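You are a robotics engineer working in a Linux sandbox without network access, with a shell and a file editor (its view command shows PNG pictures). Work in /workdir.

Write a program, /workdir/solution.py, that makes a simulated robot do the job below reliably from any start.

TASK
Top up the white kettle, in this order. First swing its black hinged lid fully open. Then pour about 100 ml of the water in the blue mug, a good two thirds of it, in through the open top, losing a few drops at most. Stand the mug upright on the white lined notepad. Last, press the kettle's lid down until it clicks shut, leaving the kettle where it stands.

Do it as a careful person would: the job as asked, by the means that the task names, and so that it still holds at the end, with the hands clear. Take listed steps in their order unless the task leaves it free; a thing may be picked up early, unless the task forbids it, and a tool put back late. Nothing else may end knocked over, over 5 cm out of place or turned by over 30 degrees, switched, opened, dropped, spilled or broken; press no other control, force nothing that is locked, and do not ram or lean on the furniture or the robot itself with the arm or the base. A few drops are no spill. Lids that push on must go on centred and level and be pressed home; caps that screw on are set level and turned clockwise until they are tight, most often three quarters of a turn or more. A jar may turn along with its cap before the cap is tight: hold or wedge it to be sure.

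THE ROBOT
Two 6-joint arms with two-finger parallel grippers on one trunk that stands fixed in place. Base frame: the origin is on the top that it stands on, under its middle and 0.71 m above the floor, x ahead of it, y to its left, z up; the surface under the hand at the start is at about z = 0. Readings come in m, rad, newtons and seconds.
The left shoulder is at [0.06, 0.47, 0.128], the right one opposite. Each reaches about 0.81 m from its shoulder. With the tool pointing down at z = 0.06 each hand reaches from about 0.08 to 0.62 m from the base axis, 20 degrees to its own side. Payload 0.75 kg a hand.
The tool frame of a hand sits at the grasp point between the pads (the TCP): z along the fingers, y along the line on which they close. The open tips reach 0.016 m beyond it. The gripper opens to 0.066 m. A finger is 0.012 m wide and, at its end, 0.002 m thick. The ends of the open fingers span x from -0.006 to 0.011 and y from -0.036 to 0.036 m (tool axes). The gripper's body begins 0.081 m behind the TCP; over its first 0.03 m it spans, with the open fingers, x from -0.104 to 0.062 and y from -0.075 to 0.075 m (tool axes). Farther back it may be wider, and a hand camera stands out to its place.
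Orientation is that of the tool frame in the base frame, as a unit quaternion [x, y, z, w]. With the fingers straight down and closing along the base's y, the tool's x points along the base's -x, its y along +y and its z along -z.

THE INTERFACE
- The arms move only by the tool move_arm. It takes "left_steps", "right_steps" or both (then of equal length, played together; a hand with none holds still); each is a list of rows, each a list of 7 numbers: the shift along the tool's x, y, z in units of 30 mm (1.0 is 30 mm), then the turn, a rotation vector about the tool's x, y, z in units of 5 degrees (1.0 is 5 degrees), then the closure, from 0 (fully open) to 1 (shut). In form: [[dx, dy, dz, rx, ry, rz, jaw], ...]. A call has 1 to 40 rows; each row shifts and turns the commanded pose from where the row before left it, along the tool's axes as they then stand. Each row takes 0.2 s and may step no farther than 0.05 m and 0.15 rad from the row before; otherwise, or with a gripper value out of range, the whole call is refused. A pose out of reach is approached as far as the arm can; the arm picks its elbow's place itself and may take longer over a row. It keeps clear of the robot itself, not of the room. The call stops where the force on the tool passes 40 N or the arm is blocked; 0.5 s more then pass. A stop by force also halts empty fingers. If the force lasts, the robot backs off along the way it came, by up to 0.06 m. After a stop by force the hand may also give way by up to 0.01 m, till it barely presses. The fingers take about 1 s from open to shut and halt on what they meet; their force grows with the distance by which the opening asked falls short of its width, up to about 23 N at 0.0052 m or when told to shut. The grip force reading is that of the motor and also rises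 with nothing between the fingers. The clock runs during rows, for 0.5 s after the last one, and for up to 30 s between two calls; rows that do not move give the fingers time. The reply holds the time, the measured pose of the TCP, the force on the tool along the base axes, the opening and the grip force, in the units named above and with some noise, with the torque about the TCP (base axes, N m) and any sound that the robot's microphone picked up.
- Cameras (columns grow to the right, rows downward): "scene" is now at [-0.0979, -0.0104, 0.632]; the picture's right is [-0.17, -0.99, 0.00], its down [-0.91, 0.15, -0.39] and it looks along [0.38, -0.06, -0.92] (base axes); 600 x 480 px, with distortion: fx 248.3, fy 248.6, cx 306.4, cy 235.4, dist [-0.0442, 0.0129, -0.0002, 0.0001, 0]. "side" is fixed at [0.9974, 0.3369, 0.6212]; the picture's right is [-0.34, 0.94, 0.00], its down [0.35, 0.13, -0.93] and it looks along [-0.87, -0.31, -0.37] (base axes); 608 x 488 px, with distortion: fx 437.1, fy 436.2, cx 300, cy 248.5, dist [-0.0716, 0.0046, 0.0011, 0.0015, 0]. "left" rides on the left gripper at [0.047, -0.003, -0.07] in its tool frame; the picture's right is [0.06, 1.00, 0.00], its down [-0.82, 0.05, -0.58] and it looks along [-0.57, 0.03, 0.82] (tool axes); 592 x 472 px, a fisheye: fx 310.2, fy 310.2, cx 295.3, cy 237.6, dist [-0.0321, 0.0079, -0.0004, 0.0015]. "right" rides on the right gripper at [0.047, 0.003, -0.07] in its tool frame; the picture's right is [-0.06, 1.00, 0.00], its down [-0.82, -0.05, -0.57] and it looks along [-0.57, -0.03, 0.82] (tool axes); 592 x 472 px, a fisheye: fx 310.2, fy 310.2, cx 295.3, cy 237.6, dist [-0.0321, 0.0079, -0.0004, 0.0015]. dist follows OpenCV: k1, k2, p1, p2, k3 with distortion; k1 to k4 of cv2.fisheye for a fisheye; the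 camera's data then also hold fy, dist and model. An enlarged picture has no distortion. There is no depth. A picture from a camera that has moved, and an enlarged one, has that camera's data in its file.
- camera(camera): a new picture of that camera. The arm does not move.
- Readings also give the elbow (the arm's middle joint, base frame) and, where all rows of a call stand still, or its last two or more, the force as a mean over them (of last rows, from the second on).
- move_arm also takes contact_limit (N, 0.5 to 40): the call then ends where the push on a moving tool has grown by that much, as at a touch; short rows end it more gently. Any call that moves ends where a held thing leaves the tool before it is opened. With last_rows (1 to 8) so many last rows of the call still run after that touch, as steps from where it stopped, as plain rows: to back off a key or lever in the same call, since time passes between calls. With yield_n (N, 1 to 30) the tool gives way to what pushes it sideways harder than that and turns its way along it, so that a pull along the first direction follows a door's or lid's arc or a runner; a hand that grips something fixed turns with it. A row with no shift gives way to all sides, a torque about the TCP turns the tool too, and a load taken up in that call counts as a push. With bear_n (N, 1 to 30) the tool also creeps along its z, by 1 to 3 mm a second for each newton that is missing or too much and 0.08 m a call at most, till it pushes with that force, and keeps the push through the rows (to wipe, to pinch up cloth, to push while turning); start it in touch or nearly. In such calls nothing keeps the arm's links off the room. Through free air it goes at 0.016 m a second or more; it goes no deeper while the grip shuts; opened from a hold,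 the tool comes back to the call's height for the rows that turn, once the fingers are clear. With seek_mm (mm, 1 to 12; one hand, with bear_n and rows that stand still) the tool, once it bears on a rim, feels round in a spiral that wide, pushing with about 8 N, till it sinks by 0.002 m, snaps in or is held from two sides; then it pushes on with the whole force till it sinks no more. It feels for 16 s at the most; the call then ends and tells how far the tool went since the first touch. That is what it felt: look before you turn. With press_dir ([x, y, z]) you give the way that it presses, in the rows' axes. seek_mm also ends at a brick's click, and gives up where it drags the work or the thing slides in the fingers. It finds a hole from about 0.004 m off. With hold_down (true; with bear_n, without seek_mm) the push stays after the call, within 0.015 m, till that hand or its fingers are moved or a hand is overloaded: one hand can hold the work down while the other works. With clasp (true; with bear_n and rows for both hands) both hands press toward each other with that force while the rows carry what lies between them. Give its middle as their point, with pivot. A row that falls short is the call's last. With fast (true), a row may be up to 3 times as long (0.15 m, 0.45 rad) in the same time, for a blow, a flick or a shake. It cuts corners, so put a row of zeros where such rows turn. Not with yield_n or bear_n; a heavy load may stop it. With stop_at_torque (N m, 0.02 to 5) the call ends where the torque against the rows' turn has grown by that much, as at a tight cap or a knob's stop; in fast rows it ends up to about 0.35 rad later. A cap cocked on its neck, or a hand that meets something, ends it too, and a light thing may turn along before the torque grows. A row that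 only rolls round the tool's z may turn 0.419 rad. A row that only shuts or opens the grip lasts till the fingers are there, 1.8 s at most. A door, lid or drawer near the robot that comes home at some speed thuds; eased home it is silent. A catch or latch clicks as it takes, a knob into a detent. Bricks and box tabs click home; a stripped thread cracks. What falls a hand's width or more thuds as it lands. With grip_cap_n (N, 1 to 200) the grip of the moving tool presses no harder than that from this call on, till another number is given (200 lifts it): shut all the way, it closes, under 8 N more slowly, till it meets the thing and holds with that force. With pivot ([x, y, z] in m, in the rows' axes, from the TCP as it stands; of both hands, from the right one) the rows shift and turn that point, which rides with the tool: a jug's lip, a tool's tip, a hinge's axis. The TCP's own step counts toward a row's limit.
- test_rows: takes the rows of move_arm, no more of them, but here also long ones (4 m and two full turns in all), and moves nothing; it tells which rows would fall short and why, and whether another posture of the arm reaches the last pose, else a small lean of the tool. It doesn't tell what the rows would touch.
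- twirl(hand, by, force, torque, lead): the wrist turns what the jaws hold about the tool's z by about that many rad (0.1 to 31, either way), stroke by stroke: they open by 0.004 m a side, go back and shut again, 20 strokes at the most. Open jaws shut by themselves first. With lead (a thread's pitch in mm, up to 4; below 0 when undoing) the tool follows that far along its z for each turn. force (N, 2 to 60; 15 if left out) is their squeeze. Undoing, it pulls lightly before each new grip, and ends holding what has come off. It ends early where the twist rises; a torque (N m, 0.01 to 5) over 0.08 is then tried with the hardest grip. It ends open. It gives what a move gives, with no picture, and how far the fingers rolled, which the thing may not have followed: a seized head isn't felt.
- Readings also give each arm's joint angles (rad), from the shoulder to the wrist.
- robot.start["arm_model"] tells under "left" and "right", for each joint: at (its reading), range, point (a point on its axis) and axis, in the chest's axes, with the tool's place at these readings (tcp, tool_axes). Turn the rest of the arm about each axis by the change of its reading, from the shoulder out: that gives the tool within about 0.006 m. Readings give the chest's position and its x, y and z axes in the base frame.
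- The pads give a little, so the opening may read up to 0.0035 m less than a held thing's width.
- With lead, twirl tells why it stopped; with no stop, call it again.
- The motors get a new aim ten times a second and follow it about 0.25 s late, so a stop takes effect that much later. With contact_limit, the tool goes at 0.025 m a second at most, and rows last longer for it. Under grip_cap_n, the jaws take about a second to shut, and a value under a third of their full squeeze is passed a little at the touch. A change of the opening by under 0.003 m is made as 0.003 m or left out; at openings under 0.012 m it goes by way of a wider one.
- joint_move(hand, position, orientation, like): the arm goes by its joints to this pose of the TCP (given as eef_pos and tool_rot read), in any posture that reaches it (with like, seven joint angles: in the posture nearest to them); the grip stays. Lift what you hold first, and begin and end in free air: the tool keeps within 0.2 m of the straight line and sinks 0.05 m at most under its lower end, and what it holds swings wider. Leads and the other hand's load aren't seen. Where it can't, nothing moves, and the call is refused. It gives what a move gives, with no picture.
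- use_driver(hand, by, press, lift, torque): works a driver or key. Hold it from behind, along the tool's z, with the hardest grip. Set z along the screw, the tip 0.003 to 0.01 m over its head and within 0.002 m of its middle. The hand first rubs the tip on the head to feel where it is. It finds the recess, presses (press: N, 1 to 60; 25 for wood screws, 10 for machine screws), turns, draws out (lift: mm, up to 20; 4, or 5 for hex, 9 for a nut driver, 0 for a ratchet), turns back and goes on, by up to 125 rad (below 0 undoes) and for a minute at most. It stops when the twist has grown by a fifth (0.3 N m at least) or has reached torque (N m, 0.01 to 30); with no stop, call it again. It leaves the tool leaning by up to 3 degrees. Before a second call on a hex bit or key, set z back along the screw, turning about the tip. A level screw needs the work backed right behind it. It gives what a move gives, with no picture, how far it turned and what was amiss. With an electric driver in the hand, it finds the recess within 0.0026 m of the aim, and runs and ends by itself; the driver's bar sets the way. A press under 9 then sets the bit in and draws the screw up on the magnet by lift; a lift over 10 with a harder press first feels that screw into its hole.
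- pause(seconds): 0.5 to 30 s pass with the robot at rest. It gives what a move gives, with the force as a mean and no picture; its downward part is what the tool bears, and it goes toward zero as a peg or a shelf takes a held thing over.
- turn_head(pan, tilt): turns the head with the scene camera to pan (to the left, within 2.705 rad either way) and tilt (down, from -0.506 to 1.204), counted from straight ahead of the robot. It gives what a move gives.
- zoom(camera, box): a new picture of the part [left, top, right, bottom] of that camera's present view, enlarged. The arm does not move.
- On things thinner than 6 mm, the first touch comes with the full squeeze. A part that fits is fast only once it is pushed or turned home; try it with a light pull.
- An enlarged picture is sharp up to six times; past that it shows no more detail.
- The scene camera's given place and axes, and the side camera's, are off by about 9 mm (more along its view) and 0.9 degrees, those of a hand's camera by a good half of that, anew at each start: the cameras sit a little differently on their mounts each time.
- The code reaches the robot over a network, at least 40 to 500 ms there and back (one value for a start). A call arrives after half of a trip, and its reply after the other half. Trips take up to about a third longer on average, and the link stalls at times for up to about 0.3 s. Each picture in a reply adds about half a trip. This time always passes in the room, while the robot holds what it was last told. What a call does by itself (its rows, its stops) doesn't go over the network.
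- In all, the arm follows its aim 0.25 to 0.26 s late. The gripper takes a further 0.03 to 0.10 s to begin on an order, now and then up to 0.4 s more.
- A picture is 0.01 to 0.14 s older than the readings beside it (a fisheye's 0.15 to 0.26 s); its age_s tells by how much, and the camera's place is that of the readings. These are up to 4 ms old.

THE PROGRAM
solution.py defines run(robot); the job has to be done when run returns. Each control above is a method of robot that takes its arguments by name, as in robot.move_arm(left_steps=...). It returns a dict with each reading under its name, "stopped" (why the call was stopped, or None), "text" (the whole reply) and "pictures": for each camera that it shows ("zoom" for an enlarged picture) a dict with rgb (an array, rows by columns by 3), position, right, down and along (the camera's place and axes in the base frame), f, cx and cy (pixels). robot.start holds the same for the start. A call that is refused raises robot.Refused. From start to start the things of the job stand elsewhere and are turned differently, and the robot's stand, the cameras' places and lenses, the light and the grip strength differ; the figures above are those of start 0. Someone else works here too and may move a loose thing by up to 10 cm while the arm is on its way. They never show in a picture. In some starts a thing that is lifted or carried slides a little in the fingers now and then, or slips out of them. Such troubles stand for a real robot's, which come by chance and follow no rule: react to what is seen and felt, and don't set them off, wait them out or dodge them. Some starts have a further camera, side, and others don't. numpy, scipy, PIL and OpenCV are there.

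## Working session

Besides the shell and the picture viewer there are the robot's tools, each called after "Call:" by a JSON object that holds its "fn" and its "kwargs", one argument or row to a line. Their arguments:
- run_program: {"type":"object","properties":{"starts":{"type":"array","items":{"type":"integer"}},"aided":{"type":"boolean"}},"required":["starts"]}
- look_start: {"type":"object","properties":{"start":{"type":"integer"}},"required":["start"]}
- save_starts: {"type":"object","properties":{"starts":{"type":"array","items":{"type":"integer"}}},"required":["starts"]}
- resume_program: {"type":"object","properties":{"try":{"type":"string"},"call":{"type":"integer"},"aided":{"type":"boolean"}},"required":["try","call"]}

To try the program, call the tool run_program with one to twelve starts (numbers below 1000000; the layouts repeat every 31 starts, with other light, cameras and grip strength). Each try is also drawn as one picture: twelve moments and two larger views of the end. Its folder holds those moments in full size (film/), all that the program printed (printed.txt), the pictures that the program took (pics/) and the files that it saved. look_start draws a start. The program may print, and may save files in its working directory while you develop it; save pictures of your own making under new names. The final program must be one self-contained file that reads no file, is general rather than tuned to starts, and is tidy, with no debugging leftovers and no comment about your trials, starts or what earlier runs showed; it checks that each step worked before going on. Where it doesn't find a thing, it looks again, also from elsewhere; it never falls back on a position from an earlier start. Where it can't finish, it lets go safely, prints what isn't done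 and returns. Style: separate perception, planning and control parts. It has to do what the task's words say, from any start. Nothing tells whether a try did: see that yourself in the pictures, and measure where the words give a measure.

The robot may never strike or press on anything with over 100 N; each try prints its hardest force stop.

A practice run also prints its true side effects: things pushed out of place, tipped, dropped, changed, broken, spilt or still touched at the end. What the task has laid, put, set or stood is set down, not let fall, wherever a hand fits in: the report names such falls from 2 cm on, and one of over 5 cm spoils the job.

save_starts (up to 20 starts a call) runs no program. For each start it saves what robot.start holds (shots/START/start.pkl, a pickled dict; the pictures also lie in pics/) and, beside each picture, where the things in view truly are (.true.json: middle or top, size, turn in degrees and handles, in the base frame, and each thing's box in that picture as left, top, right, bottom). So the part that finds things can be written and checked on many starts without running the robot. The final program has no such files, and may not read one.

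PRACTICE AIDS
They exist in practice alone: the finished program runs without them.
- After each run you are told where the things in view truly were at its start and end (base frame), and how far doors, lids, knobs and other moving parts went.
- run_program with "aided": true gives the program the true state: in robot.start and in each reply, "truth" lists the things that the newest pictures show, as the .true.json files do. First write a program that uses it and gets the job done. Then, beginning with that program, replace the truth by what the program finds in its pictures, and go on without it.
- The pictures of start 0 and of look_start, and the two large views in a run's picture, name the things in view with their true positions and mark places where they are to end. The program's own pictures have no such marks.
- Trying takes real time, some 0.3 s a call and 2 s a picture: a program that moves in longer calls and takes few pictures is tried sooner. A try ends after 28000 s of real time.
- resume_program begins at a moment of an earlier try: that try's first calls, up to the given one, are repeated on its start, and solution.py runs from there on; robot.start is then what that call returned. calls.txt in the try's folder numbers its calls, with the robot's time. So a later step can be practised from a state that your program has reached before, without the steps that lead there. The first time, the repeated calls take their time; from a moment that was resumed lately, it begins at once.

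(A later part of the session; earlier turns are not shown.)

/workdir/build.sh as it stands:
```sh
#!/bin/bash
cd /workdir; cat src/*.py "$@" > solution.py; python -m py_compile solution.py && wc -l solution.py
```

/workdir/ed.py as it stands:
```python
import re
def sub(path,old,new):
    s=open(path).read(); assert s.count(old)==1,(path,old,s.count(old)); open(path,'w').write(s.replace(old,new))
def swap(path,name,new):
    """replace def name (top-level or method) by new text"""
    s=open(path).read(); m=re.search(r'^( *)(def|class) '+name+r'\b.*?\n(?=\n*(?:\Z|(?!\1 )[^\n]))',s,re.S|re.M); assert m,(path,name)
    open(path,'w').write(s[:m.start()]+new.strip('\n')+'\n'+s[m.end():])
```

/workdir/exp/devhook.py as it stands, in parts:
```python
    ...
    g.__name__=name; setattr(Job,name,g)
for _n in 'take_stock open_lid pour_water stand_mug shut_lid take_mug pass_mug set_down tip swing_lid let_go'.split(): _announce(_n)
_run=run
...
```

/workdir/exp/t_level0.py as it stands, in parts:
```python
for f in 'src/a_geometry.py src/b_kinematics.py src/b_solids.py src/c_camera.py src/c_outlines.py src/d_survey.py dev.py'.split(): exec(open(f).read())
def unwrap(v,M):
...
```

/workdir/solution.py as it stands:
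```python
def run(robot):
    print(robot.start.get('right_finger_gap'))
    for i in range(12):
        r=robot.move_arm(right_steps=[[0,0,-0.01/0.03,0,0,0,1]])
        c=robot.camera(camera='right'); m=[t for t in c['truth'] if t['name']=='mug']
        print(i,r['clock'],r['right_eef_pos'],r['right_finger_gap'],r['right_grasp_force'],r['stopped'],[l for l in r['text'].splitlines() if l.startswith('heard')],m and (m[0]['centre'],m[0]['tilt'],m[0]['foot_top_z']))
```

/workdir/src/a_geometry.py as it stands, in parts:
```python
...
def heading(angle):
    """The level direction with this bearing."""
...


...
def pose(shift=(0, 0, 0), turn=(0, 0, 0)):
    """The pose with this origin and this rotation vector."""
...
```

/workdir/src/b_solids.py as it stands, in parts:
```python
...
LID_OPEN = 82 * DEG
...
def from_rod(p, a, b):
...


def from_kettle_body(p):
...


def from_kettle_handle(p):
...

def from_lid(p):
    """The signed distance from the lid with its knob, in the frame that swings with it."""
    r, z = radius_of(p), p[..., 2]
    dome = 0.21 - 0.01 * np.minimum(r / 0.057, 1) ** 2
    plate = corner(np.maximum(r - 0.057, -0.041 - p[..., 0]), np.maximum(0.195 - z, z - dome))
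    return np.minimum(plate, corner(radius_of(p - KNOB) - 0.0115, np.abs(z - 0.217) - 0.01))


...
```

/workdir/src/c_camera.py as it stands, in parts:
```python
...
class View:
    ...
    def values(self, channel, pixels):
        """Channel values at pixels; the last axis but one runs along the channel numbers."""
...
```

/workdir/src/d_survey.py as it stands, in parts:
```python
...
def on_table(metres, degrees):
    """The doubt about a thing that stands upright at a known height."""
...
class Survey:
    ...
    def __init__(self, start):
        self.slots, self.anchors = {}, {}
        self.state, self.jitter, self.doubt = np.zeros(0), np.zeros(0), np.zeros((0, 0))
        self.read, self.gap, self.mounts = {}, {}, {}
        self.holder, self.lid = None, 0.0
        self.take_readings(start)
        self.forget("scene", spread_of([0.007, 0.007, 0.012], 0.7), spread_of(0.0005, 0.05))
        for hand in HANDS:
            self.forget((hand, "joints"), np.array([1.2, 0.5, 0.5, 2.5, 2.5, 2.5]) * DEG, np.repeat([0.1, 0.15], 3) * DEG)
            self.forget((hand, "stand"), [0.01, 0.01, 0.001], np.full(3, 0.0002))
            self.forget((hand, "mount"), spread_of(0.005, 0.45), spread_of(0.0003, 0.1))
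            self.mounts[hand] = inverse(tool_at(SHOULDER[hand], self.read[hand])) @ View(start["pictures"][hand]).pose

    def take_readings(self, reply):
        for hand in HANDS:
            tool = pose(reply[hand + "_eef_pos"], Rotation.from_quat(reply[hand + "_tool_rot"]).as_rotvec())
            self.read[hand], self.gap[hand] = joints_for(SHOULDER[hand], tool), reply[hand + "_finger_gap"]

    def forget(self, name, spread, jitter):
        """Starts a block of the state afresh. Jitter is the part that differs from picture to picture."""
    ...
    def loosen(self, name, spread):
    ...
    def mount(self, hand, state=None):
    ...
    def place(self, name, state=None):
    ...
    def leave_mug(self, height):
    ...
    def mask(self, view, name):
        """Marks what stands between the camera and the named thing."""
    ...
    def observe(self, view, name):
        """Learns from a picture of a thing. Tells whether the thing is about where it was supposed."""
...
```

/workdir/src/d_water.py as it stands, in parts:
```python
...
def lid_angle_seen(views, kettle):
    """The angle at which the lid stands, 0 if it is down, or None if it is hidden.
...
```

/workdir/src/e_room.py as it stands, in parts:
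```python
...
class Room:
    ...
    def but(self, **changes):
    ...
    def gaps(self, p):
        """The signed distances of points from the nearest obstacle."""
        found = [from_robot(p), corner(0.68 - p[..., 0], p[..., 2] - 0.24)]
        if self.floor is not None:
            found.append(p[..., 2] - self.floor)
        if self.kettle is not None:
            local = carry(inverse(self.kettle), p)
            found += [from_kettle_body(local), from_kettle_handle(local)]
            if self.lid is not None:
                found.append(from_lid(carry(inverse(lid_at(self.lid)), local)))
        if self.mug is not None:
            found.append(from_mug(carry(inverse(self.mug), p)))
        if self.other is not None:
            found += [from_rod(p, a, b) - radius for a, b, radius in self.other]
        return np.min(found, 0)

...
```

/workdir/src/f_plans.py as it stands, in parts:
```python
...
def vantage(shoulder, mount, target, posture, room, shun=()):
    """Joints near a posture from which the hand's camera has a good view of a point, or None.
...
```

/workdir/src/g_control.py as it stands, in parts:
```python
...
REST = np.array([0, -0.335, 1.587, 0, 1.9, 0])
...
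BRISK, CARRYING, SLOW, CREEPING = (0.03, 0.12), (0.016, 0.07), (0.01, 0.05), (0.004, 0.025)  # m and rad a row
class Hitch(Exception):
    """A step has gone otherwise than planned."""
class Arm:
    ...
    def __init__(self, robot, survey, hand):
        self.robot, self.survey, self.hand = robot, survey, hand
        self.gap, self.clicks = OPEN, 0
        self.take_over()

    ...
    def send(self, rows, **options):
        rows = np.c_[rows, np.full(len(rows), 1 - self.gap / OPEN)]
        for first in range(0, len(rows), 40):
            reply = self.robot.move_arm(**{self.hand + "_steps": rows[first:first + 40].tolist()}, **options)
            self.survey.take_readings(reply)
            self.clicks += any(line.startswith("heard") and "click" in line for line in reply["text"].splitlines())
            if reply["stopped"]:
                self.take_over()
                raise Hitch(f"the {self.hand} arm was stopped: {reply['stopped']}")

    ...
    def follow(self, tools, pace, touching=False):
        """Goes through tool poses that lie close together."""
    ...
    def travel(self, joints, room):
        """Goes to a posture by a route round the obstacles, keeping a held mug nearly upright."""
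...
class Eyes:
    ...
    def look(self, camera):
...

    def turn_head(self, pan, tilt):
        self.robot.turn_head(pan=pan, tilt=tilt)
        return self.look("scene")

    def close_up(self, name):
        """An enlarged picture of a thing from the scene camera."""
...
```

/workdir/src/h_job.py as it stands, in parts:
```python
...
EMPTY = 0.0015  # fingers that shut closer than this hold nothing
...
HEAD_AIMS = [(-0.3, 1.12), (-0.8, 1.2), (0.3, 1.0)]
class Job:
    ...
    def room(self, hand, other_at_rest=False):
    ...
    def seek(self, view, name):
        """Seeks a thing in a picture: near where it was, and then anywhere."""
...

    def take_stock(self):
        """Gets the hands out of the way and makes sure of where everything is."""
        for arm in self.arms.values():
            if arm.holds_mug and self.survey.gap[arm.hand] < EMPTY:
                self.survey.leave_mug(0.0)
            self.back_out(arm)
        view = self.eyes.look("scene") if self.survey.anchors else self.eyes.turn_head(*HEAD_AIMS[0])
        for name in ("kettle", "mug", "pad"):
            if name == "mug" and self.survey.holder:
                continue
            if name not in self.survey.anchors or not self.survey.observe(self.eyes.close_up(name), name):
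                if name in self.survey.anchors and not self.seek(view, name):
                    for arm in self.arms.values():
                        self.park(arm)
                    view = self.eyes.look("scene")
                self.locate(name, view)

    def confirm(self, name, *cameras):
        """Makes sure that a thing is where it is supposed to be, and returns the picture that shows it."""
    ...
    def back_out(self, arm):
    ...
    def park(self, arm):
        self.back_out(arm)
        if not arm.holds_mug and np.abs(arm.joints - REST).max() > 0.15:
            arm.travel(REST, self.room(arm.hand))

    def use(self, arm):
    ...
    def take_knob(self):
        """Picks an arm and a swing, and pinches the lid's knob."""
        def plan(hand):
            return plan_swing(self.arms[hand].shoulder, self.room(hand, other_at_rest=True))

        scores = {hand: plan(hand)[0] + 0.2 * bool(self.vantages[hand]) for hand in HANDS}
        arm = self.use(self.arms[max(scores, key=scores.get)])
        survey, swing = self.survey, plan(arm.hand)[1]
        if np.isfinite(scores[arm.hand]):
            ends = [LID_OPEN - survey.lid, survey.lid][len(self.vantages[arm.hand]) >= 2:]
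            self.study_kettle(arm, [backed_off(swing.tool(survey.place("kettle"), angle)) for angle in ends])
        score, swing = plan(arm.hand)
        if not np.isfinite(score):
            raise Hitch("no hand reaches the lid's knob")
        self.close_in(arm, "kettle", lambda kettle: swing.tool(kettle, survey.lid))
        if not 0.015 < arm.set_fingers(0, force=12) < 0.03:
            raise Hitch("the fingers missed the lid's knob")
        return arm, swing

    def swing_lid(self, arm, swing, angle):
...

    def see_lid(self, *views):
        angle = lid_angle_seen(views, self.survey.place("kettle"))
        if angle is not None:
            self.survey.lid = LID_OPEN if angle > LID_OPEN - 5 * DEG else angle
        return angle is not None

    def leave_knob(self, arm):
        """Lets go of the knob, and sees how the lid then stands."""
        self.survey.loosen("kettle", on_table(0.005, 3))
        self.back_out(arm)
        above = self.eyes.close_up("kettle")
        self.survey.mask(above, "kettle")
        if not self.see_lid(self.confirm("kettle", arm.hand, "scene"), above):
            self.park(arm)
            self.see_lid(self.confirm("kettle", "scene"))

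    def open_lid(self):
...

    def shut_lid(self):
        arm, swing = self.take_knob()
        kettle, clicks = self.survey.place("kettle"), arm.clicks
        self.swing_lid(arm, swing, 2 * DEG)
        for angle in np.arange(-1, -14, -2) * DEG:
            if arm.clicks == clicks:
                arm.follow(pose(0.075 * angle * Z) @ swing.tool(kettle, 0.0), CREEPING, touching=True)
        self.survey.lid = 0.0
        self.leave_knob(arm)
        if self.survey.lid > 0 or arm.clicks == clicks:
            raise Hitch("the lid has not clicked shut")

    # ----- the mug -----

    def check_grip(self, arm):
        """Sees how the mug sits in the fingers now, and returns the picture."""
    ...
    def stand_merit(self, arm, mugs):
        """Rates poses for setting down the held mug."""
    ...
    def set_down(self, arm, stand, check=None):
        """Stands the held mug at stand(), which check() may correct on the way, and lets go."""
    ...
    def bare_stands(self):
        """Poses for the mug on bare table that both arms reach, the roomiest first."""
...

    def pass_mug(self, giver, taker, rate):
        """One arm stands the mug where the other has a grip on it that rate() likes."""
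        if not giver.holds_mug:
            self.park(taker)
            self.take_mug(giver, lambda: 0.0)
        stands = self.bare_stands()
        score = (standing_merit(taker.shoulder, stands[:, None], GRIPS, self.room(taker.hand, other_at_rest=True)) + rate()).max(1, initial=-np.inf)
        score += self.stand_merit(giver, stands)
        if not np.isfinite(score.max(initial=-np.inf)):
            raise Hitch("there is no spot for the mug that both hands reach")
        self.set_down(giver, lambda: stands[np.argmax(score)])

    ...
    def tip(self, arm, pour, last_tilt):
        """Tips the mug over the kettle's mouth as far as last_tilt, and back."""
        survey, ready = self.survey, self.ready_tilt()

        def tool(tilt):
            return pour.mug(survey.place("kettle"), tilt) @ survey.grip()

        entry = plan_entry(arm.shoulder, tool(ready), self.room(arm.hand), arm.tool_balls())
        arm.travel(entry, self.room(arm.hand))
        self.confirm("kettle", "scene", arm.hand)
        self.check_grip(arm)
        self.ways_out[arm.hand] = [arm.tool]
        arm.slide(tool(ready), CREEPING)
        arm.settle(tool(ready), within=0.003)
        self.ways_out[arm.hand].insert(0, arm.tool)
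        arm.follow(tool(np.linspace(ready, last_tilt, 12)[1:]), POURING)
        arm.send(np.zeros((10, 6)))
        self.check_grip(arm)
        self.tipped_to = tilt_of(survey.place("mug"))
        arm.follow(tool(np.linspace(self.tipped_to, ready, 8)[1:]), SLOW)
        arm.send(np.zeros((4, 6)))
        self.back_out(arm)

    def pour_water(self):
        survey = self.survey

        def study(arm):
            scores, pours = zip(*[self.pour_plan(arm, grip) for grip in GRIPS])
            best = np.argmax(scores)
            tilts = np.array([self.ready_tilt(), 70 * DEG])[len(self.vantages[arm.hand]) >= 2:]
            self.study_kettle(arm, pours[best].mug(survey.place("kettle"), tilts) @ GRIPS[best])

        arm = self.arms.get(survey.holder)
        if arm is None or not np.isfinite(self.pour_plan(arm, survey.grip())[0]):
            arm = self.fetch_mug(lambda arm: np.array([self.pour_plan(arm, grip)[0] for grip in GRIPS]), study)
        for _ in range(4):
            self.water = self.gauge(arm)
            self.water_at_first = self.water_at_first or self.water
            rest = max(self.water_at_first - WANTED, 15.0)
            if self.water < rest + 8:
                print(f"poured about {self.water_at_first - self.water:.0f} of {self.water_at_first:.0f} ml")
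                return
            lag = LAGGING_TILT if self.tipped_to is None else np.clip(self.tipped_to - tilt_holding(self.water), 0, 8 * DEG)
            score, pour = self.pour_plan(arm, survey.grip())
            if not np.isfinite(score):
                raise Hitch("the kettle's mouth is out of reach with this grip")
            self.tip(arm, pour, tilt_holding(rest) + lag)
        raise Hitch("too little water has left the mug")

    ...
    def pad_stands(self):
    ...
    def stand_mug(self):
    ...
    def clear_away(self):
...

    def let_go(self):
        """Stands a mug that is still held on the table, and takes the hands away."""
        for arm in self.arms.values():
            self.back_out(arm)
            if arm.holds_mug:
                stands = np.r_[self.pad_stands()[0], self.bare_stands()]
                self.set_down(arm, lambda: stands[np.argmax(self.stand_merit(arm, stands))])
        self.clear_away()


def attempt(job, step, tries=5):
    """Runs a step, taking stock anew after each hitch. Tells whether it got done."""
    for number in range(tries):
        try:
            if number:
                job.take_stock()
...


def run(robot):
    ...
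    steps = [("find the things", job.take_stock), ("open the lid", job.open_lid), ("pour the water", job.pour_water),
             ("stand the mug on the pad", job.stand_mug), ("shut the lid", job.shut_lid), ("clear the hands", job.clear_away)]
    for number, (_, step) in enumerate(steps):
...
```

View /workdir/view/t.png

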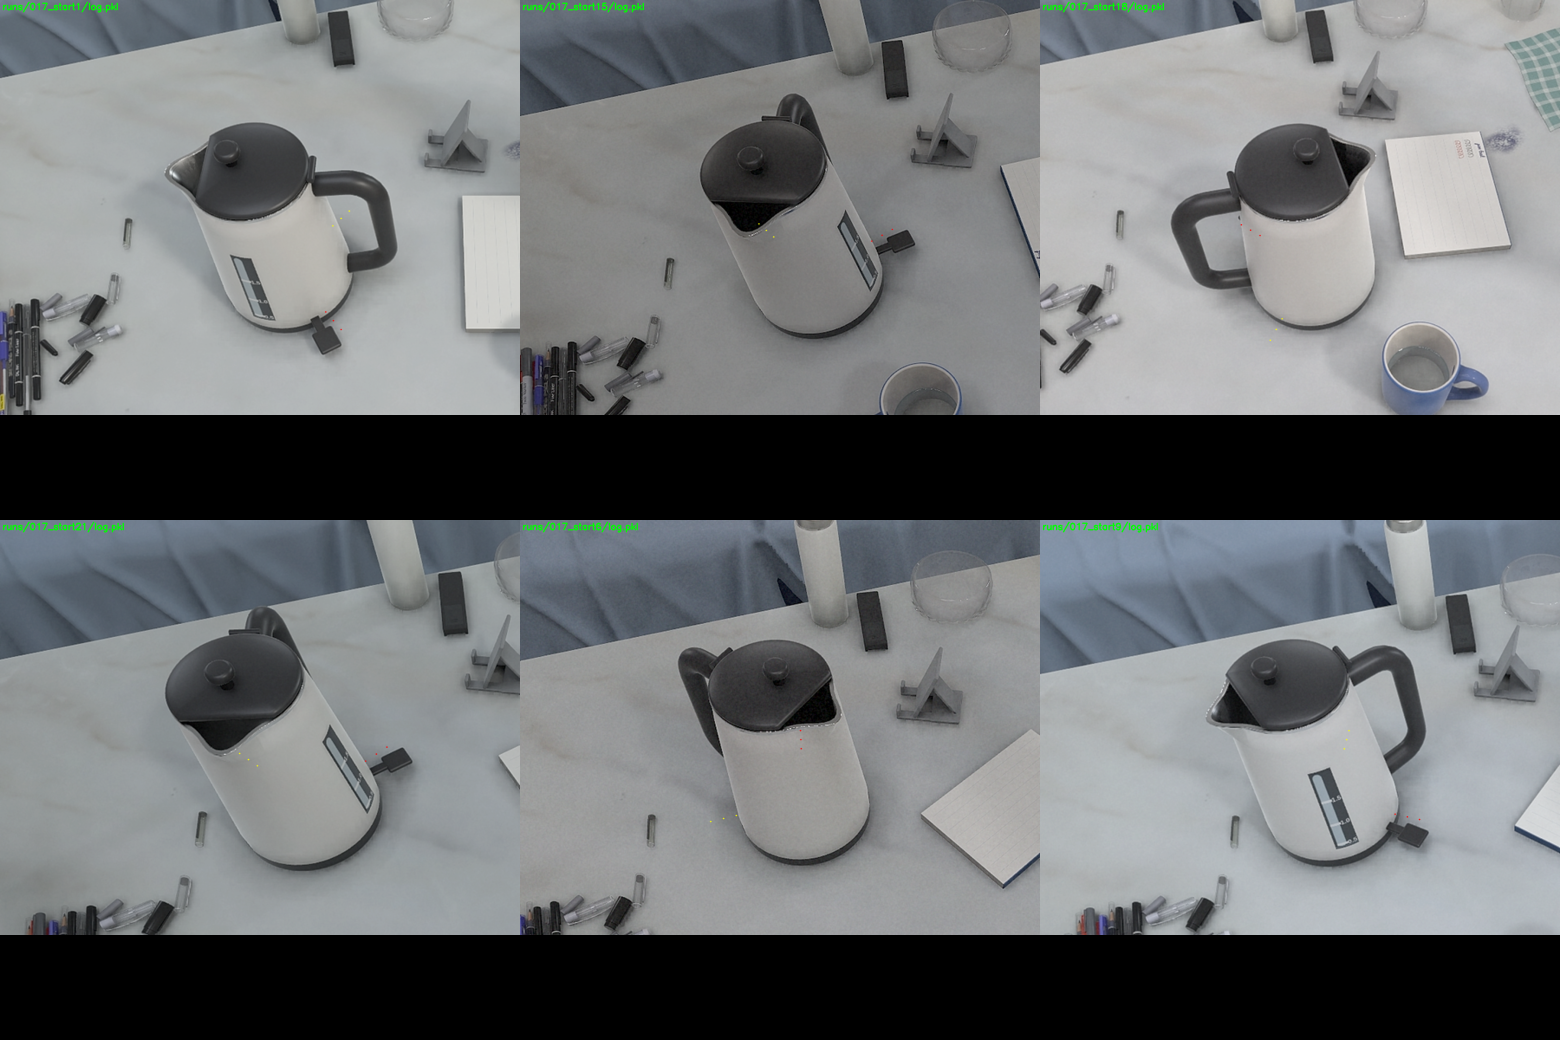

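```bash
cd /workdir && python - <<'E'
from ed import *
sub('src/b_solids.py','''def from_lid(p):''','''def from_kettle_switch(p):
    return from_rod(p, 0.025 * Z, 0.112 * heading(-57 * DEG) + 0.025 * Z) - 0.018


def from_lid(p):''')
sub('src/e_room.py','[from_kettle_body(local), from_kettle_handle(local)]','[from_kettle_body(local), from_kettle_handle(local), from_kettle_switch(local)]')
p='src/d_survey.py'
sub(p,'self.holder, self.lid = None, 0.0','self.holder, self.lid, self.clicked = None, 0.0, False')
sub(p,'''reply[hand + "_finger_gap"]
''','''reply[hand + "_finger_gap"]
        self.clicked |= any(line.startswith("heard") and "click" in line for line in reply.get("text", "").splitlines())
''')
p='src/g_control.py'
sub(p,'''            self.clicks += any(line.startswith("heard") and "click" in line for line in reply["text"].splitlines())
''','')
sub(p,'self.gap, self.clicks = OPEN, 0','self.gap = OPEN')
p='src/h_job.py'
swap(p,'take_stock','''
    def take_stock(self):
        """Gets the hands out of the way and makes sure of where everything is."""
        survey = self.survey
        if survey.holder and survey.gap[survey.holder] < EMPTY:
            survey.leave_mug(0.0)
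        for arm in self.arms.values():
            self.back_out(arm)
        for name in ("kettle", "mug", "pad"):
            if name not in survey.anchors:
                self.locate(name)
            elif (name != "mug" or not survey.holder) and not survey.observe(self.eyes.close_up(name), name):
                if not self.seek(self.eyes.look("scene"), name):
                    self.clear_away()
                    self.locate(name)
''')
swap(p,'locate','''
    def locate(self, name):
        """Finds a thing anew with the scene camera, or else from other head poses and with the hands."""
        if any(self.seek(self.eyes.aim_head(*aim), name) for aim in HEAD_AIMS):
            self.survey.observe(self.eyes.close_up(name), name)
            return
        self.eyes.aim_head(*HEAD_AIMS[0])
        for arm in self.arms.values():
            overlook = vantage(arm.shoulder, self.survey.mount(arm.hand), np.array([0.25, 0, 0.2]) + 0.3 * arm.shoulder * Y,
                               REST, self.room(arm.hand).but(floor=0.31))
            if overlook is not None and not arm.holds_mug:
                self.use(arm).travel(overlook, self.room(arm.hand))
                if self.seek(self.eyes.look(arm.hand), name):
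                    return
        raise Hitch(f"the {name} is not to be seen")
''')
sub('src/g_control.py','def turn_head(self, pan, tilt)','def aim_head(self, pan, tilt)')
sub(p,'if not arm.holds_mug and np.abs(arm.joints - REST).max() > 0.15:','if np.abs(arm.joints - REST).max() > 0.15:')
swap(p,'see_lid','''
    def see_lid(self, *views):
        """Reads the lid's angle from pictures. Tells whether they show it."""
        survey = self.survey
        for view in views:
            survey.mask(view, "kettle")
        angle = lid_angle_seen(views, survey.place("kettle"))
        if angle is not None:
            survey.lid = LID_OPEN if angle > LID_OPEN - 5 * DEG else angle
            survey.clicked &= angle == 0
        return angle is not None

    def check_lid(self):
        self.see_lid(self.confirm("kettle", "scene"))
''')
swap(p,'leave_knob','''
    def leave_knob(self, arm):
        """Lets go of the knob, and sees how the lid then stands."""
        self.survey.loosen("kettle", on_table(0.005, 3))
        self.back_out(arm)
        if not self.see_lid(self.confirm("kettle", arm.hand, "scene"), self.eyes.close_up("kettle")):
            self.park(arm)
            self.check_lid()
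''')
sub(p,'''        scores = {hand: plan(hand)[0] + 0.2''','''        self.free_hands()
        scores = {hand: plan(hand)[0] + 0.2''')
swap(p,'shut_lid','''
    def shut_lid(self):
        survey = self.survey
        if survey.lid > 0 or not survey.clicked:
            arm, swing = self.take_knob()
            kettle = survey.place("kettle")
            self.swing_lid(arm, swing, 2 * DEG)
            survey.lid = 0.0
            for depth in np.linspace(0.001, 0.016, 7):
                if not survey.clicked:
                    arm.follow(pose(-depth * Z) @ swing.tool(kettle, 0.0), CREEPING, touching=True)
            self.leave_knob(arm)
        if survey.lid > 0 or not survey.clicked:
            raise Hitch("the lid has not clicked shut")
''')
sub(p,'''        arm = self.arms.get(survey.holder)
        if arm is None or not np.isfinite(self.pour_plan''','''        self.open_lid()
        arm = self.arms.get(survey.holder)
        if arm is None or not np.isfinite(self.pour_plan''')
sub(p,'''        self.confirm("kettle", "scene", arm.hand)
        self.check_grip(arm)
''','''        self.see_lid(self.confirm("kettle", "scene", arm.hand))
        if survey.lid < LID_OPEN:
            raise Hitch("the lid is no longer open")
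        self.check_grip(arm)
''')
swap(p,'let_go','''
    def let_go(self):
        self.free_hands()
        self.clear_away()
''')
sub(p,'''    def pass_mug(self''','''    def free_hands(self):
        """Stands a mug that is still held on the pad or the table."""
        arm = self.arms.get(self.survey.holder)
        if arm:
            self.back_out(arm)
            stands = np.r_[self.pad_stands()[0], self.bare_stands()]
            self.set_down(arm, lambda: stands[np.argmax(self.stand_merit(arm, stands))])

    def pass_mug(self''')
sub(p,'''    def let_go(self):''','''    def finish(self):
        """Takes the hands away, and makes sure that the work still holds."""
        self.clear_away()
        self.take_stock()
        self.check_lid()
        self.stand_mug()
        self.shut_lid()
        self.clear_away()

    def let_go(self):''')
sub(p,'("clear the hands", job.clear_away)','("check the work", job.finish)')
sub(p,'def attempt(job, step, tries=5)','def attempt(job, step, tries=6)')
E
grep -n "survey.lid = 0.0" -B8 -A8 src/h_job.py | head -50; ./build.sh exp/devhook.py
```

```text
186-            raise Hitch("the lid is not fully open")
187-
188-    def shut_lid(self):
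189-        survey = self.survey
190-        if survey.lid > 0 or not survey.clicked:
191-            arm, swing = self.take_knob()
192-            kettle = survey.place("kettle")
193-            self.swing_lid(arm, swing, 2 * DEG)
194:            survey.lid = 0.0
195-            for depth in np.linspace(0.001, 0.016, 7):
196-                if not survey.clicked:
197-                    arm.follow(pose(-depth * Z) @ swing.tool(kettle, 0.0), CREEPING, touching=True)
198-            self.leave_knob(arm)
199-        if survey.lid > 0 or not survey.clicked:
200-            raise Hitch("the lid has not clicked shut")
201-
202-    # ----- the mug -----
1842 solution.py
```

```bash
cd /workdir && python - <<'E'
from ed import *
sub('src/h_job.py','''            kettle = survey.place("kettle")
            self.swing_lid(arm, swing, 2 * DEG)''','''            kettle, survey.clicked = survey.place("kettle"), False
            self.swing_lid(arm, swing, 2 * DEG)''')
E
./build.sh exp/devhook.py
```

```text
1842 solution.py
```

Call:
{"fn": "run_program", "kwargs": {
  "starts": [9,2,4,5,7,10],
  "aided": true
}}

```text
start 9: the program ran to its end; ended at 281 s after 140 calls; force stops 0; side effects: none; picture: runs/019_start9/film.png
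truly, at the start (base frame, m): kettle lid middle [0.445, 0.039, 0.199], turned to -0.0 degrees (shut 0.0, open 82.0); mug middle [0.107, -0.168, 0.048], turned 157.0 degrees; kettle middle [0.453, 0.012, 0.098], turned -72.0 degrees; scribble pad middle [0.329, -0.28, 0.005], turned 42.0 degrees; thick black marker middle [0.332, 0.503, 0.008], turned -97.0 degrees; long double marker cap middle [0.302, 0.483, 0.006], turned 81.0 degrees; broad pen nib middle [0.276, 0.466, 0.004], turned to 0.0 degrees (shut 0.0, open 2.0); grey twin-tip pen middle [0.337, 0.456, 0.004], turned -100.0 degrees; peach gel pen middle [0.346, 0.465, 0.005], turned -99.0 degrees; black double marker middle [0.367, 0.472, 0.005], turned -99.0 degrees; black sign pen middle [0.357, 0.439, 0.005], turned -99.0 degrees; olive gel pen middle [0.333, 0.529, 0.004], turned -94.0 degrees; black brush pen middle [0.373, 0.484, 0.005], turned -98.0 degrees; wooden pen tray middle [0.285, -0.55, 0.012], turned 0.0 degrees; grey rollerball pen middle [0.334, 0.565, 0.005], turned -92.0 degrees; frosted gel pen middle [0.3, 0.381, 0.004], turned -97.0 degrees
truly, at the end (base frame, m): kettle lid middle [0.444, 0.038, 0.199], turned to -0.0 degrees (shut 0.0, open 82.0); mug middle [0.342, -0.286, 0.058], turned -38.0 degrees; kettle middle [0.452, 0.011, 0.098], turned -73.0 degrees; scribble pad middle [0.329, -0.28, 0.005], turned 42.0 degrees; long double marker cap middle [0.302, 0.483, 0.006], turned 81.0 degrees; thick black marker middle [0.332, 0.503, 0.008], turned -97.0 degrees; broad pen nib middle [0.276, 0.466, 0.004], turned to 0.0 degrees (shut 0.0, open 2.0); wooden pen tray middle [0.285, -0.55, 0.012], turned 0.0 degrees; grey twin-tip pen middle [0.337, 0.456, 0.004], turned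 -100.0 degrees; peach gel pen middle [0.346, 0.465, 0.005], turned -99.0 degrees; black sign pen middle [0.357, 0.439, 0.005], turned -99.0 degrees; black double marker middle [0.367, 0.472, 0.005], turned -99.0 degrees; olive gel pen middle [0.333, 0.529, 0.004], turned -94.0 degrees; black brush pen middle [0.373, 0.484, 0.005], turned -98.0 degrees; frosted gel pen middle [0.3, 0.381, 0.004], turned -97.0 degrees; grey rollerball pen middle [0.334, 0.565, 0.005], turned -92.0 degrees
truly, parts that move: kettle lid turns from 0 (shut) to 82 (open) degrees: -0 at the start, -0 to 82 on the way, -0 at the end; broad pen nib turns from 0 (shut) to 2 (open) degrees: 0 at the start, 0 to 0 on the way, 0 at the end; kettle switch turns from 0 (shut) to 14 (open) degrees: -0 at the start, -0 to -0 on the way, 0 at the end; right table drawer slides from 0 (shut) to 280 (open) mm: 0 at the start, 0 to 0 on the way, 0 at the end
poured about 101 of 136 ml
Done.
clock 278.6 cpu 38.647002848

start 2: the program ran to its end; ended at 283 s after 146 calls; force stops 0; side effects: none; picture: runs/019_start2/film.png
truly, at the start (base frame, m): kettle lid middle [0.32, 0.064, 0.199], turned to -0.0 degrees (shut 0.0, open 82.0); mug middle [0.179, -0.322, 0.048], turned -74.0 degrees; kettle middle [0.299, 0.046, 0.098], turned -138.0 degrees; scribble pad middle [0.362, -0.264, 0.005], turned -61.0 degrees; wooden pen tray middle [0.285, -0.5, 0.012], turned 0.0 degrees; frosted gel pen middle [0.3, 0.431, 0.004], turned -97.0 degrees; black sign pen middle [0.357, 0.489, 0.005], turned -99.0 degrees; grey twin-tip pen middle [0.337, 0.506, 0.004], turned -100.0 degrees; broad pen nib middle [0.276, 0.516, 0.004], turned to 0.0 degrees (shut 0.0, open 2.0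); long double marker cap middle [0.302, 0.533, 0.006], turned 81.0 degrees; peach gel pen middle [0.346, 0.515, 0.005], turned -99.0 degrees; grey twin marker middle [0.324, 0.376, 0.011], turned -88.0 degrees; white gel pen middle [0.286, 0.406, 0.004], turned -90.0 degrees; white gel pen cap middle [0.34, 0.406, 0.004], turned -90.0 degrees; thick black marker middle [0.332, 0.553, 0.008], turned -97.0 degrees; black double marker middle [0.367, 0.522, 0.005], turned -99.0 degrees
truly, at the end (base frame, m): kettle lid middle [0.32, 0.064, 0.199], turned to -0.0 degrees (shut 0.0, open 82.0); mug middle [0.371, -0.279, 0.058], turned -79.0 degrees; kettle middle [0.299, 0.046, 0.098], turned -138.0 degrees; scribble pad middle [0.362, -0.264, 0.005], turned -61.0 degrees; wooden pen tray middle [0.285, -0.5, 0.012], turned 0.0 degrees; frosted gel pen middle [0.3, 0.431, 0.004], turned -97.0 degrees; broad pen nib middle [0.276, 0.516, 0.004], turned to 0.0 degrees (shut 0.0, open 2.0); grey twin-tip pen middle [0.337, 0.506, 0.004], turned -100.0 degrees; black sign pen middle [0.357, 0.489, 0.005], turned -99.0 degrees; long double marker cap middle [0.302, 0.533, 0.006], turned 81.0 degrees; peach gel pen middle [0.346, 0.515, 0.005], turned -99.0 degrees; thick black marker middle [0.332, 0.553, 0.008], turned -97.0 degrees; white gel pen middle [0.286, 0.406, 0.004], turned -90.0 degrees; black double marker middle [0.367, 0.522, 0.005], turned -99.0 degrees; grey twin marker middle [0.324, 0.376, 0.011], turned -88.0 degrees; white gel pen cap middle [0.34, 0.406, 0.004], turned -90.0 degrees
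truly, parts that move: kettle lid turns from 0 (shut) to 82 (open) degrees: -0 at the start, -0 to 82 on the way, -0 at the end; broad pen nib turns from 0 (shut) to 2 (open) degrees: 0 at the start, 0 to 0 on the way, 0 at the end; kettle switch turns from 0 (shut) to 14 (open) degrees: -0 at the start, -0 to -0 on the way, 0 at the end; right table drawer slides from 0 (shut) to 280 (open) mm: 0 at the start, 0 to 0 on the way, 0 at the end
poured about 99 of 139 ml
Done.
clock 281.3 cpu 40.34328603

start 4: the program ran to its end; ended at 173 s after 91 calls; force stops 0; side effects: none; picture: runs/019_start4/film.png
truly, at the start (base frame, m): kettle lid middle [0.231, 0.014, 0.199], turned to -0.0 degrees (shut 0.0, open 82.0); mug middle [0.018, -0.126, 0.048], turned 91.0 degrees; kettle middle [0.254, -0.002, 0.098], turned -36.0 degrees; scribble pad middle [0.225, -0.301, 0.005], turned 5.0 degrees; grey twin marker middle [0.324, 0.426, 0.011], turned -88.0 degrees; wooden pen tray middle [0.285, -0.45, 0.012], turned 0.0 degrees; short grey twin marker cap middle [0.26, 0.424, 0.011], turned 92.0 degrees; blue gel pen middle [0.29, 0.414, 0.009], turned -89.0 degrees; frosted gel pen middle [0.3, 0.481, 0.004], turned -97.0 degrees; long grey twin marker cap middle [0.363, 0.427, 0.012], turned -88.0 degrees; white gel pen middle [0.286, 0.456, 0.004], turned -90.0 degrees; black charcoal pencil middle [0.308, 0.441, 0.004], turned -88.0 degrees; red twin marker middle [0.323, 0.432, 0.005], turned -88.0 degrees; white gel pen cap middle [0.34, 0.456, 0.004], turned -90.0 degrees; blue gel pen cap middle [0.35, 0.416, 0.009], turned -89.0 degrees; red gel pen middle [0.293, 0.42, 0.004], turned -88.0 degrees
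truly, at the end (base frame, m): kettle lid middle [0.231, 0.014, 0.199], turned to -0.0 degrees (shut 0.0, open 82.0); mug middle [0.221, -0.281, 0.058], turned 120.0 degrees; kettle middle [0.253, -0.003, 0.098], turned -36.0 degrees; scribble pad middle [0.225, -0.301, 0.005], turned 5.0 degrees; grey twin marker middle [0.324, 0.426, 0.011], turned -88.0 degrees; short grey twin marker cap middle [0.26, 0.424, 0.011], turned 92.0 degrees; wooden pen tray middle [0.285, -0.45, 0.012], turned 0.0 degrees; blue gel pen middle [0.29, 0.414, 0.009], turned -89.0 degrees; frosted gel pen middle [0.3, 0.481, 0.004], turned -97.0 degrees; long grey twin marker cap middle [0.363, 0.427, 0.012], turned -88.0 degrees; white gel pen middle [0.286, 0.456, 0.004], turned -90.0 degrees; black charcoal pencil middle [0.308, 0.441, 0.004], turned -88.0 degrees; red twin marker middle [0.323, 0.432, 0.005], turned -88.0 degrees; white gel pen cap middle [0.34, 0.456, 0.004], turned -90.0 degrees; blue gel pen cap middle [0.35, 0.416, 0.009], turned -89.0 degrees; red gel pen middle [0.293, 0.42, 0.004], turned -88.0 degrees
truly, parts that move: kettle lid turns from 0 (shut) to 82 (open) degrees: -0 at the start, -0 to 82 on the way, -0 at the end; kettle switch turns from 0 (shut) to 14 (open) degrees: -0 at the start, -0 to -0 on the way, 0 at the end; right table drawer slides from 0 (shut) to 280 (open) mm: 0 at the start, 0 to 0 on the way, 0 at the end
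poured about 101 of 135 ml
Done.
clock 171.9 cpu 32.099980558

start 5: the program ran to its end; ended at 193 s after 97 calls; force stops 0; side effects: none; picture: runs/019_start5/film.png
truly, at the start (base frame, m): kettle lid middle [0.343, 0.036, 0.199], turned to -0.0 degrees (shut 0.0, open 82.0); mug middle [0.005, -0.117, 0.048], turned 160.0 degrees; kettle middle [0.315, 0.042, 0.098], turned 170.0 degrees; scribble pad middle [0.217, -0.314, 0.005], turned -14.0 degrees; long double marker cap middle [0.302, 0.483, 0.006], turned 81.0 degrees; thick black marker middle [0.332, 0.503, 0.008], turned -97.0 degrees; broad pen nib middle [0.276, 0.466, 0.004], turned to 0.0 degrees (shut 0.0, open 2.0); grey twin-tip pen middle [0.337, 0.456, 0.004], turned -100.0 degrees; peach gel pen middle [0.346, 0.465, 0.005], turned -99.0 degrees; black sign pen middle [0.357, 0.439, 0.005], turned -99.0 degrees; black double marker middle [0.367, 0.472, 0.005], turned -99.0 degrees; black brush pen middle [0.373, 0.484, 0.005], turned -98.0 degrees; olive gel pen middle [0.333, 0.529, 0.004], turned -94.0 degrees; wooden pen tray middle [0.285, -0.55, 0.012], turned 0.0 degrees; frosted gel pen middle [0.3, 0.381, 0.004], turned -97.0 degrees; grey rollerball pen middle [0.334, 0.565, 0.005], turned -92.0 degrees
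truly, at the end (base frame, m): kettle lid middle [0.34, 0.038, 0.199], turned to -0.0 degrees (shut 0.0, open 82.0); mug middle [0.213, -0.297, 0.058], turned 100.0 degrees; kettle middle [0.313, 0.044, 0.098], turned 168.0 degrees; scribble pad middle [0.217, -0.314, 0.005], turned -14.0 degrees; thick black marker middle [0.332, 0.503, 0.008], turned -97.0 degrees; long double marker cap middle [0.302, 0.483, 0.006], turned 81.0 degrees; grey twin-tip pen middle [0.337, 0.456, 0.004], turned -100.0 degrees; peach gel pen middle [0.346, 0.465, 0.005], turned -99.0 degrees; black double marker middle [0.367, 0.472, 0.005], turned -99.0 degrees; black sign pen middle [0.357, 0.439, 0.005], turned -99.0 degrees; olive gel pen middle [0.333, 0.529, 0.004], turned -94.0 degrees; black brush pen middle [0.373, 0.484, 0.005], turned -98.0 degrees; grey rollerball pen middle [0.334, 0.565, 0.005], turned -92.0 degrees; aqua click pen middle [0.399, 0.506, 0.005], turned -104.0 degrees; wooden pen tray middle [0.285, -0.55, 0.012], turned 0.0 degrees; frosted gel pen middle [0.3, 0.381, 0.004], turned -97.0 degrees
truly, parts that move: kettle lid turns from 0 (shut) to 82 (open) degrees: -0 at the start, -0 to 82 on the way, -0 at the end; broad pen nib turns from 0 (shut) to 2 (open) degrees: 0 at the start, 0 to 0 on the way, 0 at the end; kettle switch turns from 0 (shut) to 14 (open) degrees: -0 at the start, -0 to -0 on the way, 0 at the end; right table drawer slides from 0 (shut) to 280 (open) mm: 0 at the start, 0 to 0 on the way, 0 at the end
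poured about 104 of 137 ml
Done.
clock 191.4 cpu 29.857496434

start 7: the program ran to its end; ended at 205 s after 95 calls; force stops 0; side effects: none; picture: runs/019_start7/film.png
truly, at the start (base frame, m): kettle lid middle [0.277, 0.0, 0.199], turned to -0.0 degrees (shut 0.0, open 82.0); mug middle [0.032, -0.201, 0.048], turned 47.0 degrees; kettle middle [0.286, 0.027, 0.098], turned 72.0 degrees; scribble pad middle [0.273, -0.331, 0.005], turned 158.0 degrees; thick black marker middle [0.332, 0.503, 0.008], turned -97.0 degrees; long double marker cap middle [0.302, 0.483, 0.006], turned 81.0 degrees; broad pen nib middle [0.276, 0.466, 0.004], turned to 0.0 degrees (shut 0.0, open 2.0); grey twin-tip pen middle [0.337, 0.456, 0.004], turned -100.0 degrees; peach gel pen middle [0.346, 0.465, 0.005], turned -99.0 degrees; black sign pen middle [0.357, 0.439, 0.005], turned -99.0 degrees; black double marker middle [0.367, 0.472, 0.005], turned -99.0 degrees; black brush pen middle [0.373, 0.484, 0.005], turned -98.0 degrees; olive gel pen middle [0.333, 0.529, 0.004], turned -94.0 degrees; wooden pen tray middle [0.285, -0.55, 0.012], turned 0.0 degrees; frosted gel pen middle [0.3, 0.381, 0.004], turned -97.0 degrees; grey rollerball pen middle [0.334, 0.565, 0.005], turned -92.0 degrees
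truly, at the end (base frame, m): kettle lid middle [0.276, 0.001, 0.199], turned to -0.0 degrees (shut 0.0, open 82.0); mug middle [0.29, -0.341, 0.058], turned -60.0 degrees; kettle middle [0.285, 0.028, 0.098], turned 72.0 degrees; scribble pad middle [0.273, -0.331, 0.005], turned 158.0 degrees; thick black marker middle [0.332, 0.503, 0.008], turned -97.0 degrees; long double marker cap middle [0.302, 0.483, 0.006], turned 81.0 degrees; grey twin-tip pen middle [0.337, 0.456, 0.004], turned -100.0 degrees; peach gel pen middle [0.346, 0.465, 0.005], turned -99.0 degrees; black sign pen middle [0.357, 0.439, 0.005], turned -99.0 degrees; black double marker middle [0.367, 0.472, 0.005], turned -99.0 degrees; black brush pen middle [0.373, 0.484, 0.005], turned -98.0 degrees; olive gel pen middle [0.333, 0.529, 0.004], turned -94.0 degrees; wooden pen tray middle [0.285, -0.55, 0.012], turned 0.0 degrees; frosted gel pen middle [0.3, 0.381, 0.004], turned -97.0 degrees; grey rollerball pen middle [0.334, 0.565, 0.005], turned -92.0 degrees; aqua click pen middle [0.399, 0.506, 0.005], turned -104.0 degrees
truly, parts that move: kettle lid turns from 0 (shut) to 82 (open) degrees: -0 at the start, -0 to 82 on the way, -0 at the end; broad pen nib turns from 0 (shut) to 2 (open) degrees: 0 at the start, 0 to 0 on the way, 0 at the end; kettle switch turns from 0 (shut) to 14 (open) degrees: -0 at the start, -0 to -0 on the way, 0 at the end; right table drawer slides from 0 (shut) to 280 (open) mm: 0 at the start, 0 to 0 on the way, 0 at the end
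poured about 101 of 136 ml
Done.
clock 202.1 cpu 34.161233312

start 10: the program ran to its end; ended at 149 s after 78 calls; force stops 0; side effects: mug is still touched; picture: runs/019_start10/film.png
truly, at the start (base frame, m): kettle lid middle [0.222, -0.122, 0.199], turned to -0.0 degrees (shut 0.0, open 82.0); mug middle [0.049, -0.269, 0.048], turned 109.0 degrees; kettle middle [0.223, -0.15, 0.098], turned -86.0 degrees; scribble pad middle [0.349, -0.432, 0.005], turned -91.0 degrees; grey rollerball pen middle [0.334, 0.465, 0.005], turned -92.0 degrees; thick black marker middle [0.332, 0.403, 0.008], turned -97.0 degrees; olive gel pen middle [0.333, 0.429, 0.004], turned -94.0 degrees; pen holder middle [0.477, 0.475, 0.051], turned -84.0 degrees; long double marker cap middle [0.302, 0.383, 0.006], turned 81.0 degrees; black brush pen middle [0.373, 0.384, 0.005], turned -98.0 degrees; broad pen nib middle [0.276, 0.366, 0.004], turned to 0.0 degrees (shut 0.0, open 2.0); black double marker middle [0.367, 0.372, 0.005], turned -99.0 degrees; peach gel pen middle [0.346, 0.365, 0.005], turned -99.0 degrees; aqua click pen middle [0.399, 0.406, 0.005], turned -104.0 degrees; grey twin-tip pen middle [0.337, 0.356, 0.004], turned -100.0 degrees; black sign pen middle [0.357, 0.339, 0.005], turned -99.0 degrees
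truly, at the end (base frame, m): kettle lid middle [0.225, -0.172, 0.256], turned to 81.9 degrees (shut 0.0, open 82.0); mug middle [0.152, -0.056, 0.283], turned 86.0 degrees; kettle middle [0.223, -0.15, 0.098], turned -86.0 degrees; scribble pad middle [0.349, -0.432, 0.005], turned -91.0 degrees; kettle switch middle [0.129, -0.181, 0.022], turned to 0.0 degrees (shut 0.0, open 14.0); grey rollerball pen middle [0.334, 0.465, 0.005], turned -92.0 degrees; thick black marker middle [0.332, 0.403, 0.008], turned -97.0 degrees; olive gel pen middle [0.333, 0.429, 0.004], turned -94.0 degrees; pen holder middle [0.477, 0.475, 0.051], turned -84.0 degrees; long double marker cap middle [0.302, 0.383, 0.006], turned 81.0 degrees; black brush pen middle [0.373, 0.384, 0.005], turned -98.0 degrees; broad pen nib middle [0.276, 0.366, 0.004], turned to 0.0 degrees (shut 0.0, open 2.0); black double marker middle [0.367, 0.372, 0.005], turned -99.0 degrees; peach gel pen middle [0.346, 0.365, 0.005], turned -99.0 degrees; aqua click pen middle [0.399, 0.406, 0.005], turned -104.0 degrees; grey twin-tip pen middle [0.337, 0.356, 0.004], turned -100.0 degrees
truly, parts that move: kettle lid turns from 0 (shut) to 82 (open) degrees: -0 at the start, -0 to 82 on the way, 81.9 at the end; broad pen nib turns from 0 (shut) to 2 (open) degrees: 0 at the start, 0 to 0 on the way, 0 at the end; kettle switch turns from 0 (shut) to 14 (open) degrees: -0 at the start, -0 to -0 on the way, 0 at the end; right table drawer slides from 0 (shut) to 280 (open) mm: 0 at the start, 0 to 0 on the way, 0 at the end
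poured about 102 of 136 ml
stand_mug: the right arm has no free route
stand_mug: the right arm has no free route
stand_mug: the right arm has no free route
stand_mug: the right arm has no free route
stand_mug: the right arm has no free route
stand_mug: the right arm has no free route
let_go: the right arm has no free route
let_go: the right arm has no free route
Not done: stand the mug on the pad, shut the lid, check the work
clock 128.2 cpu 41.700429492
```

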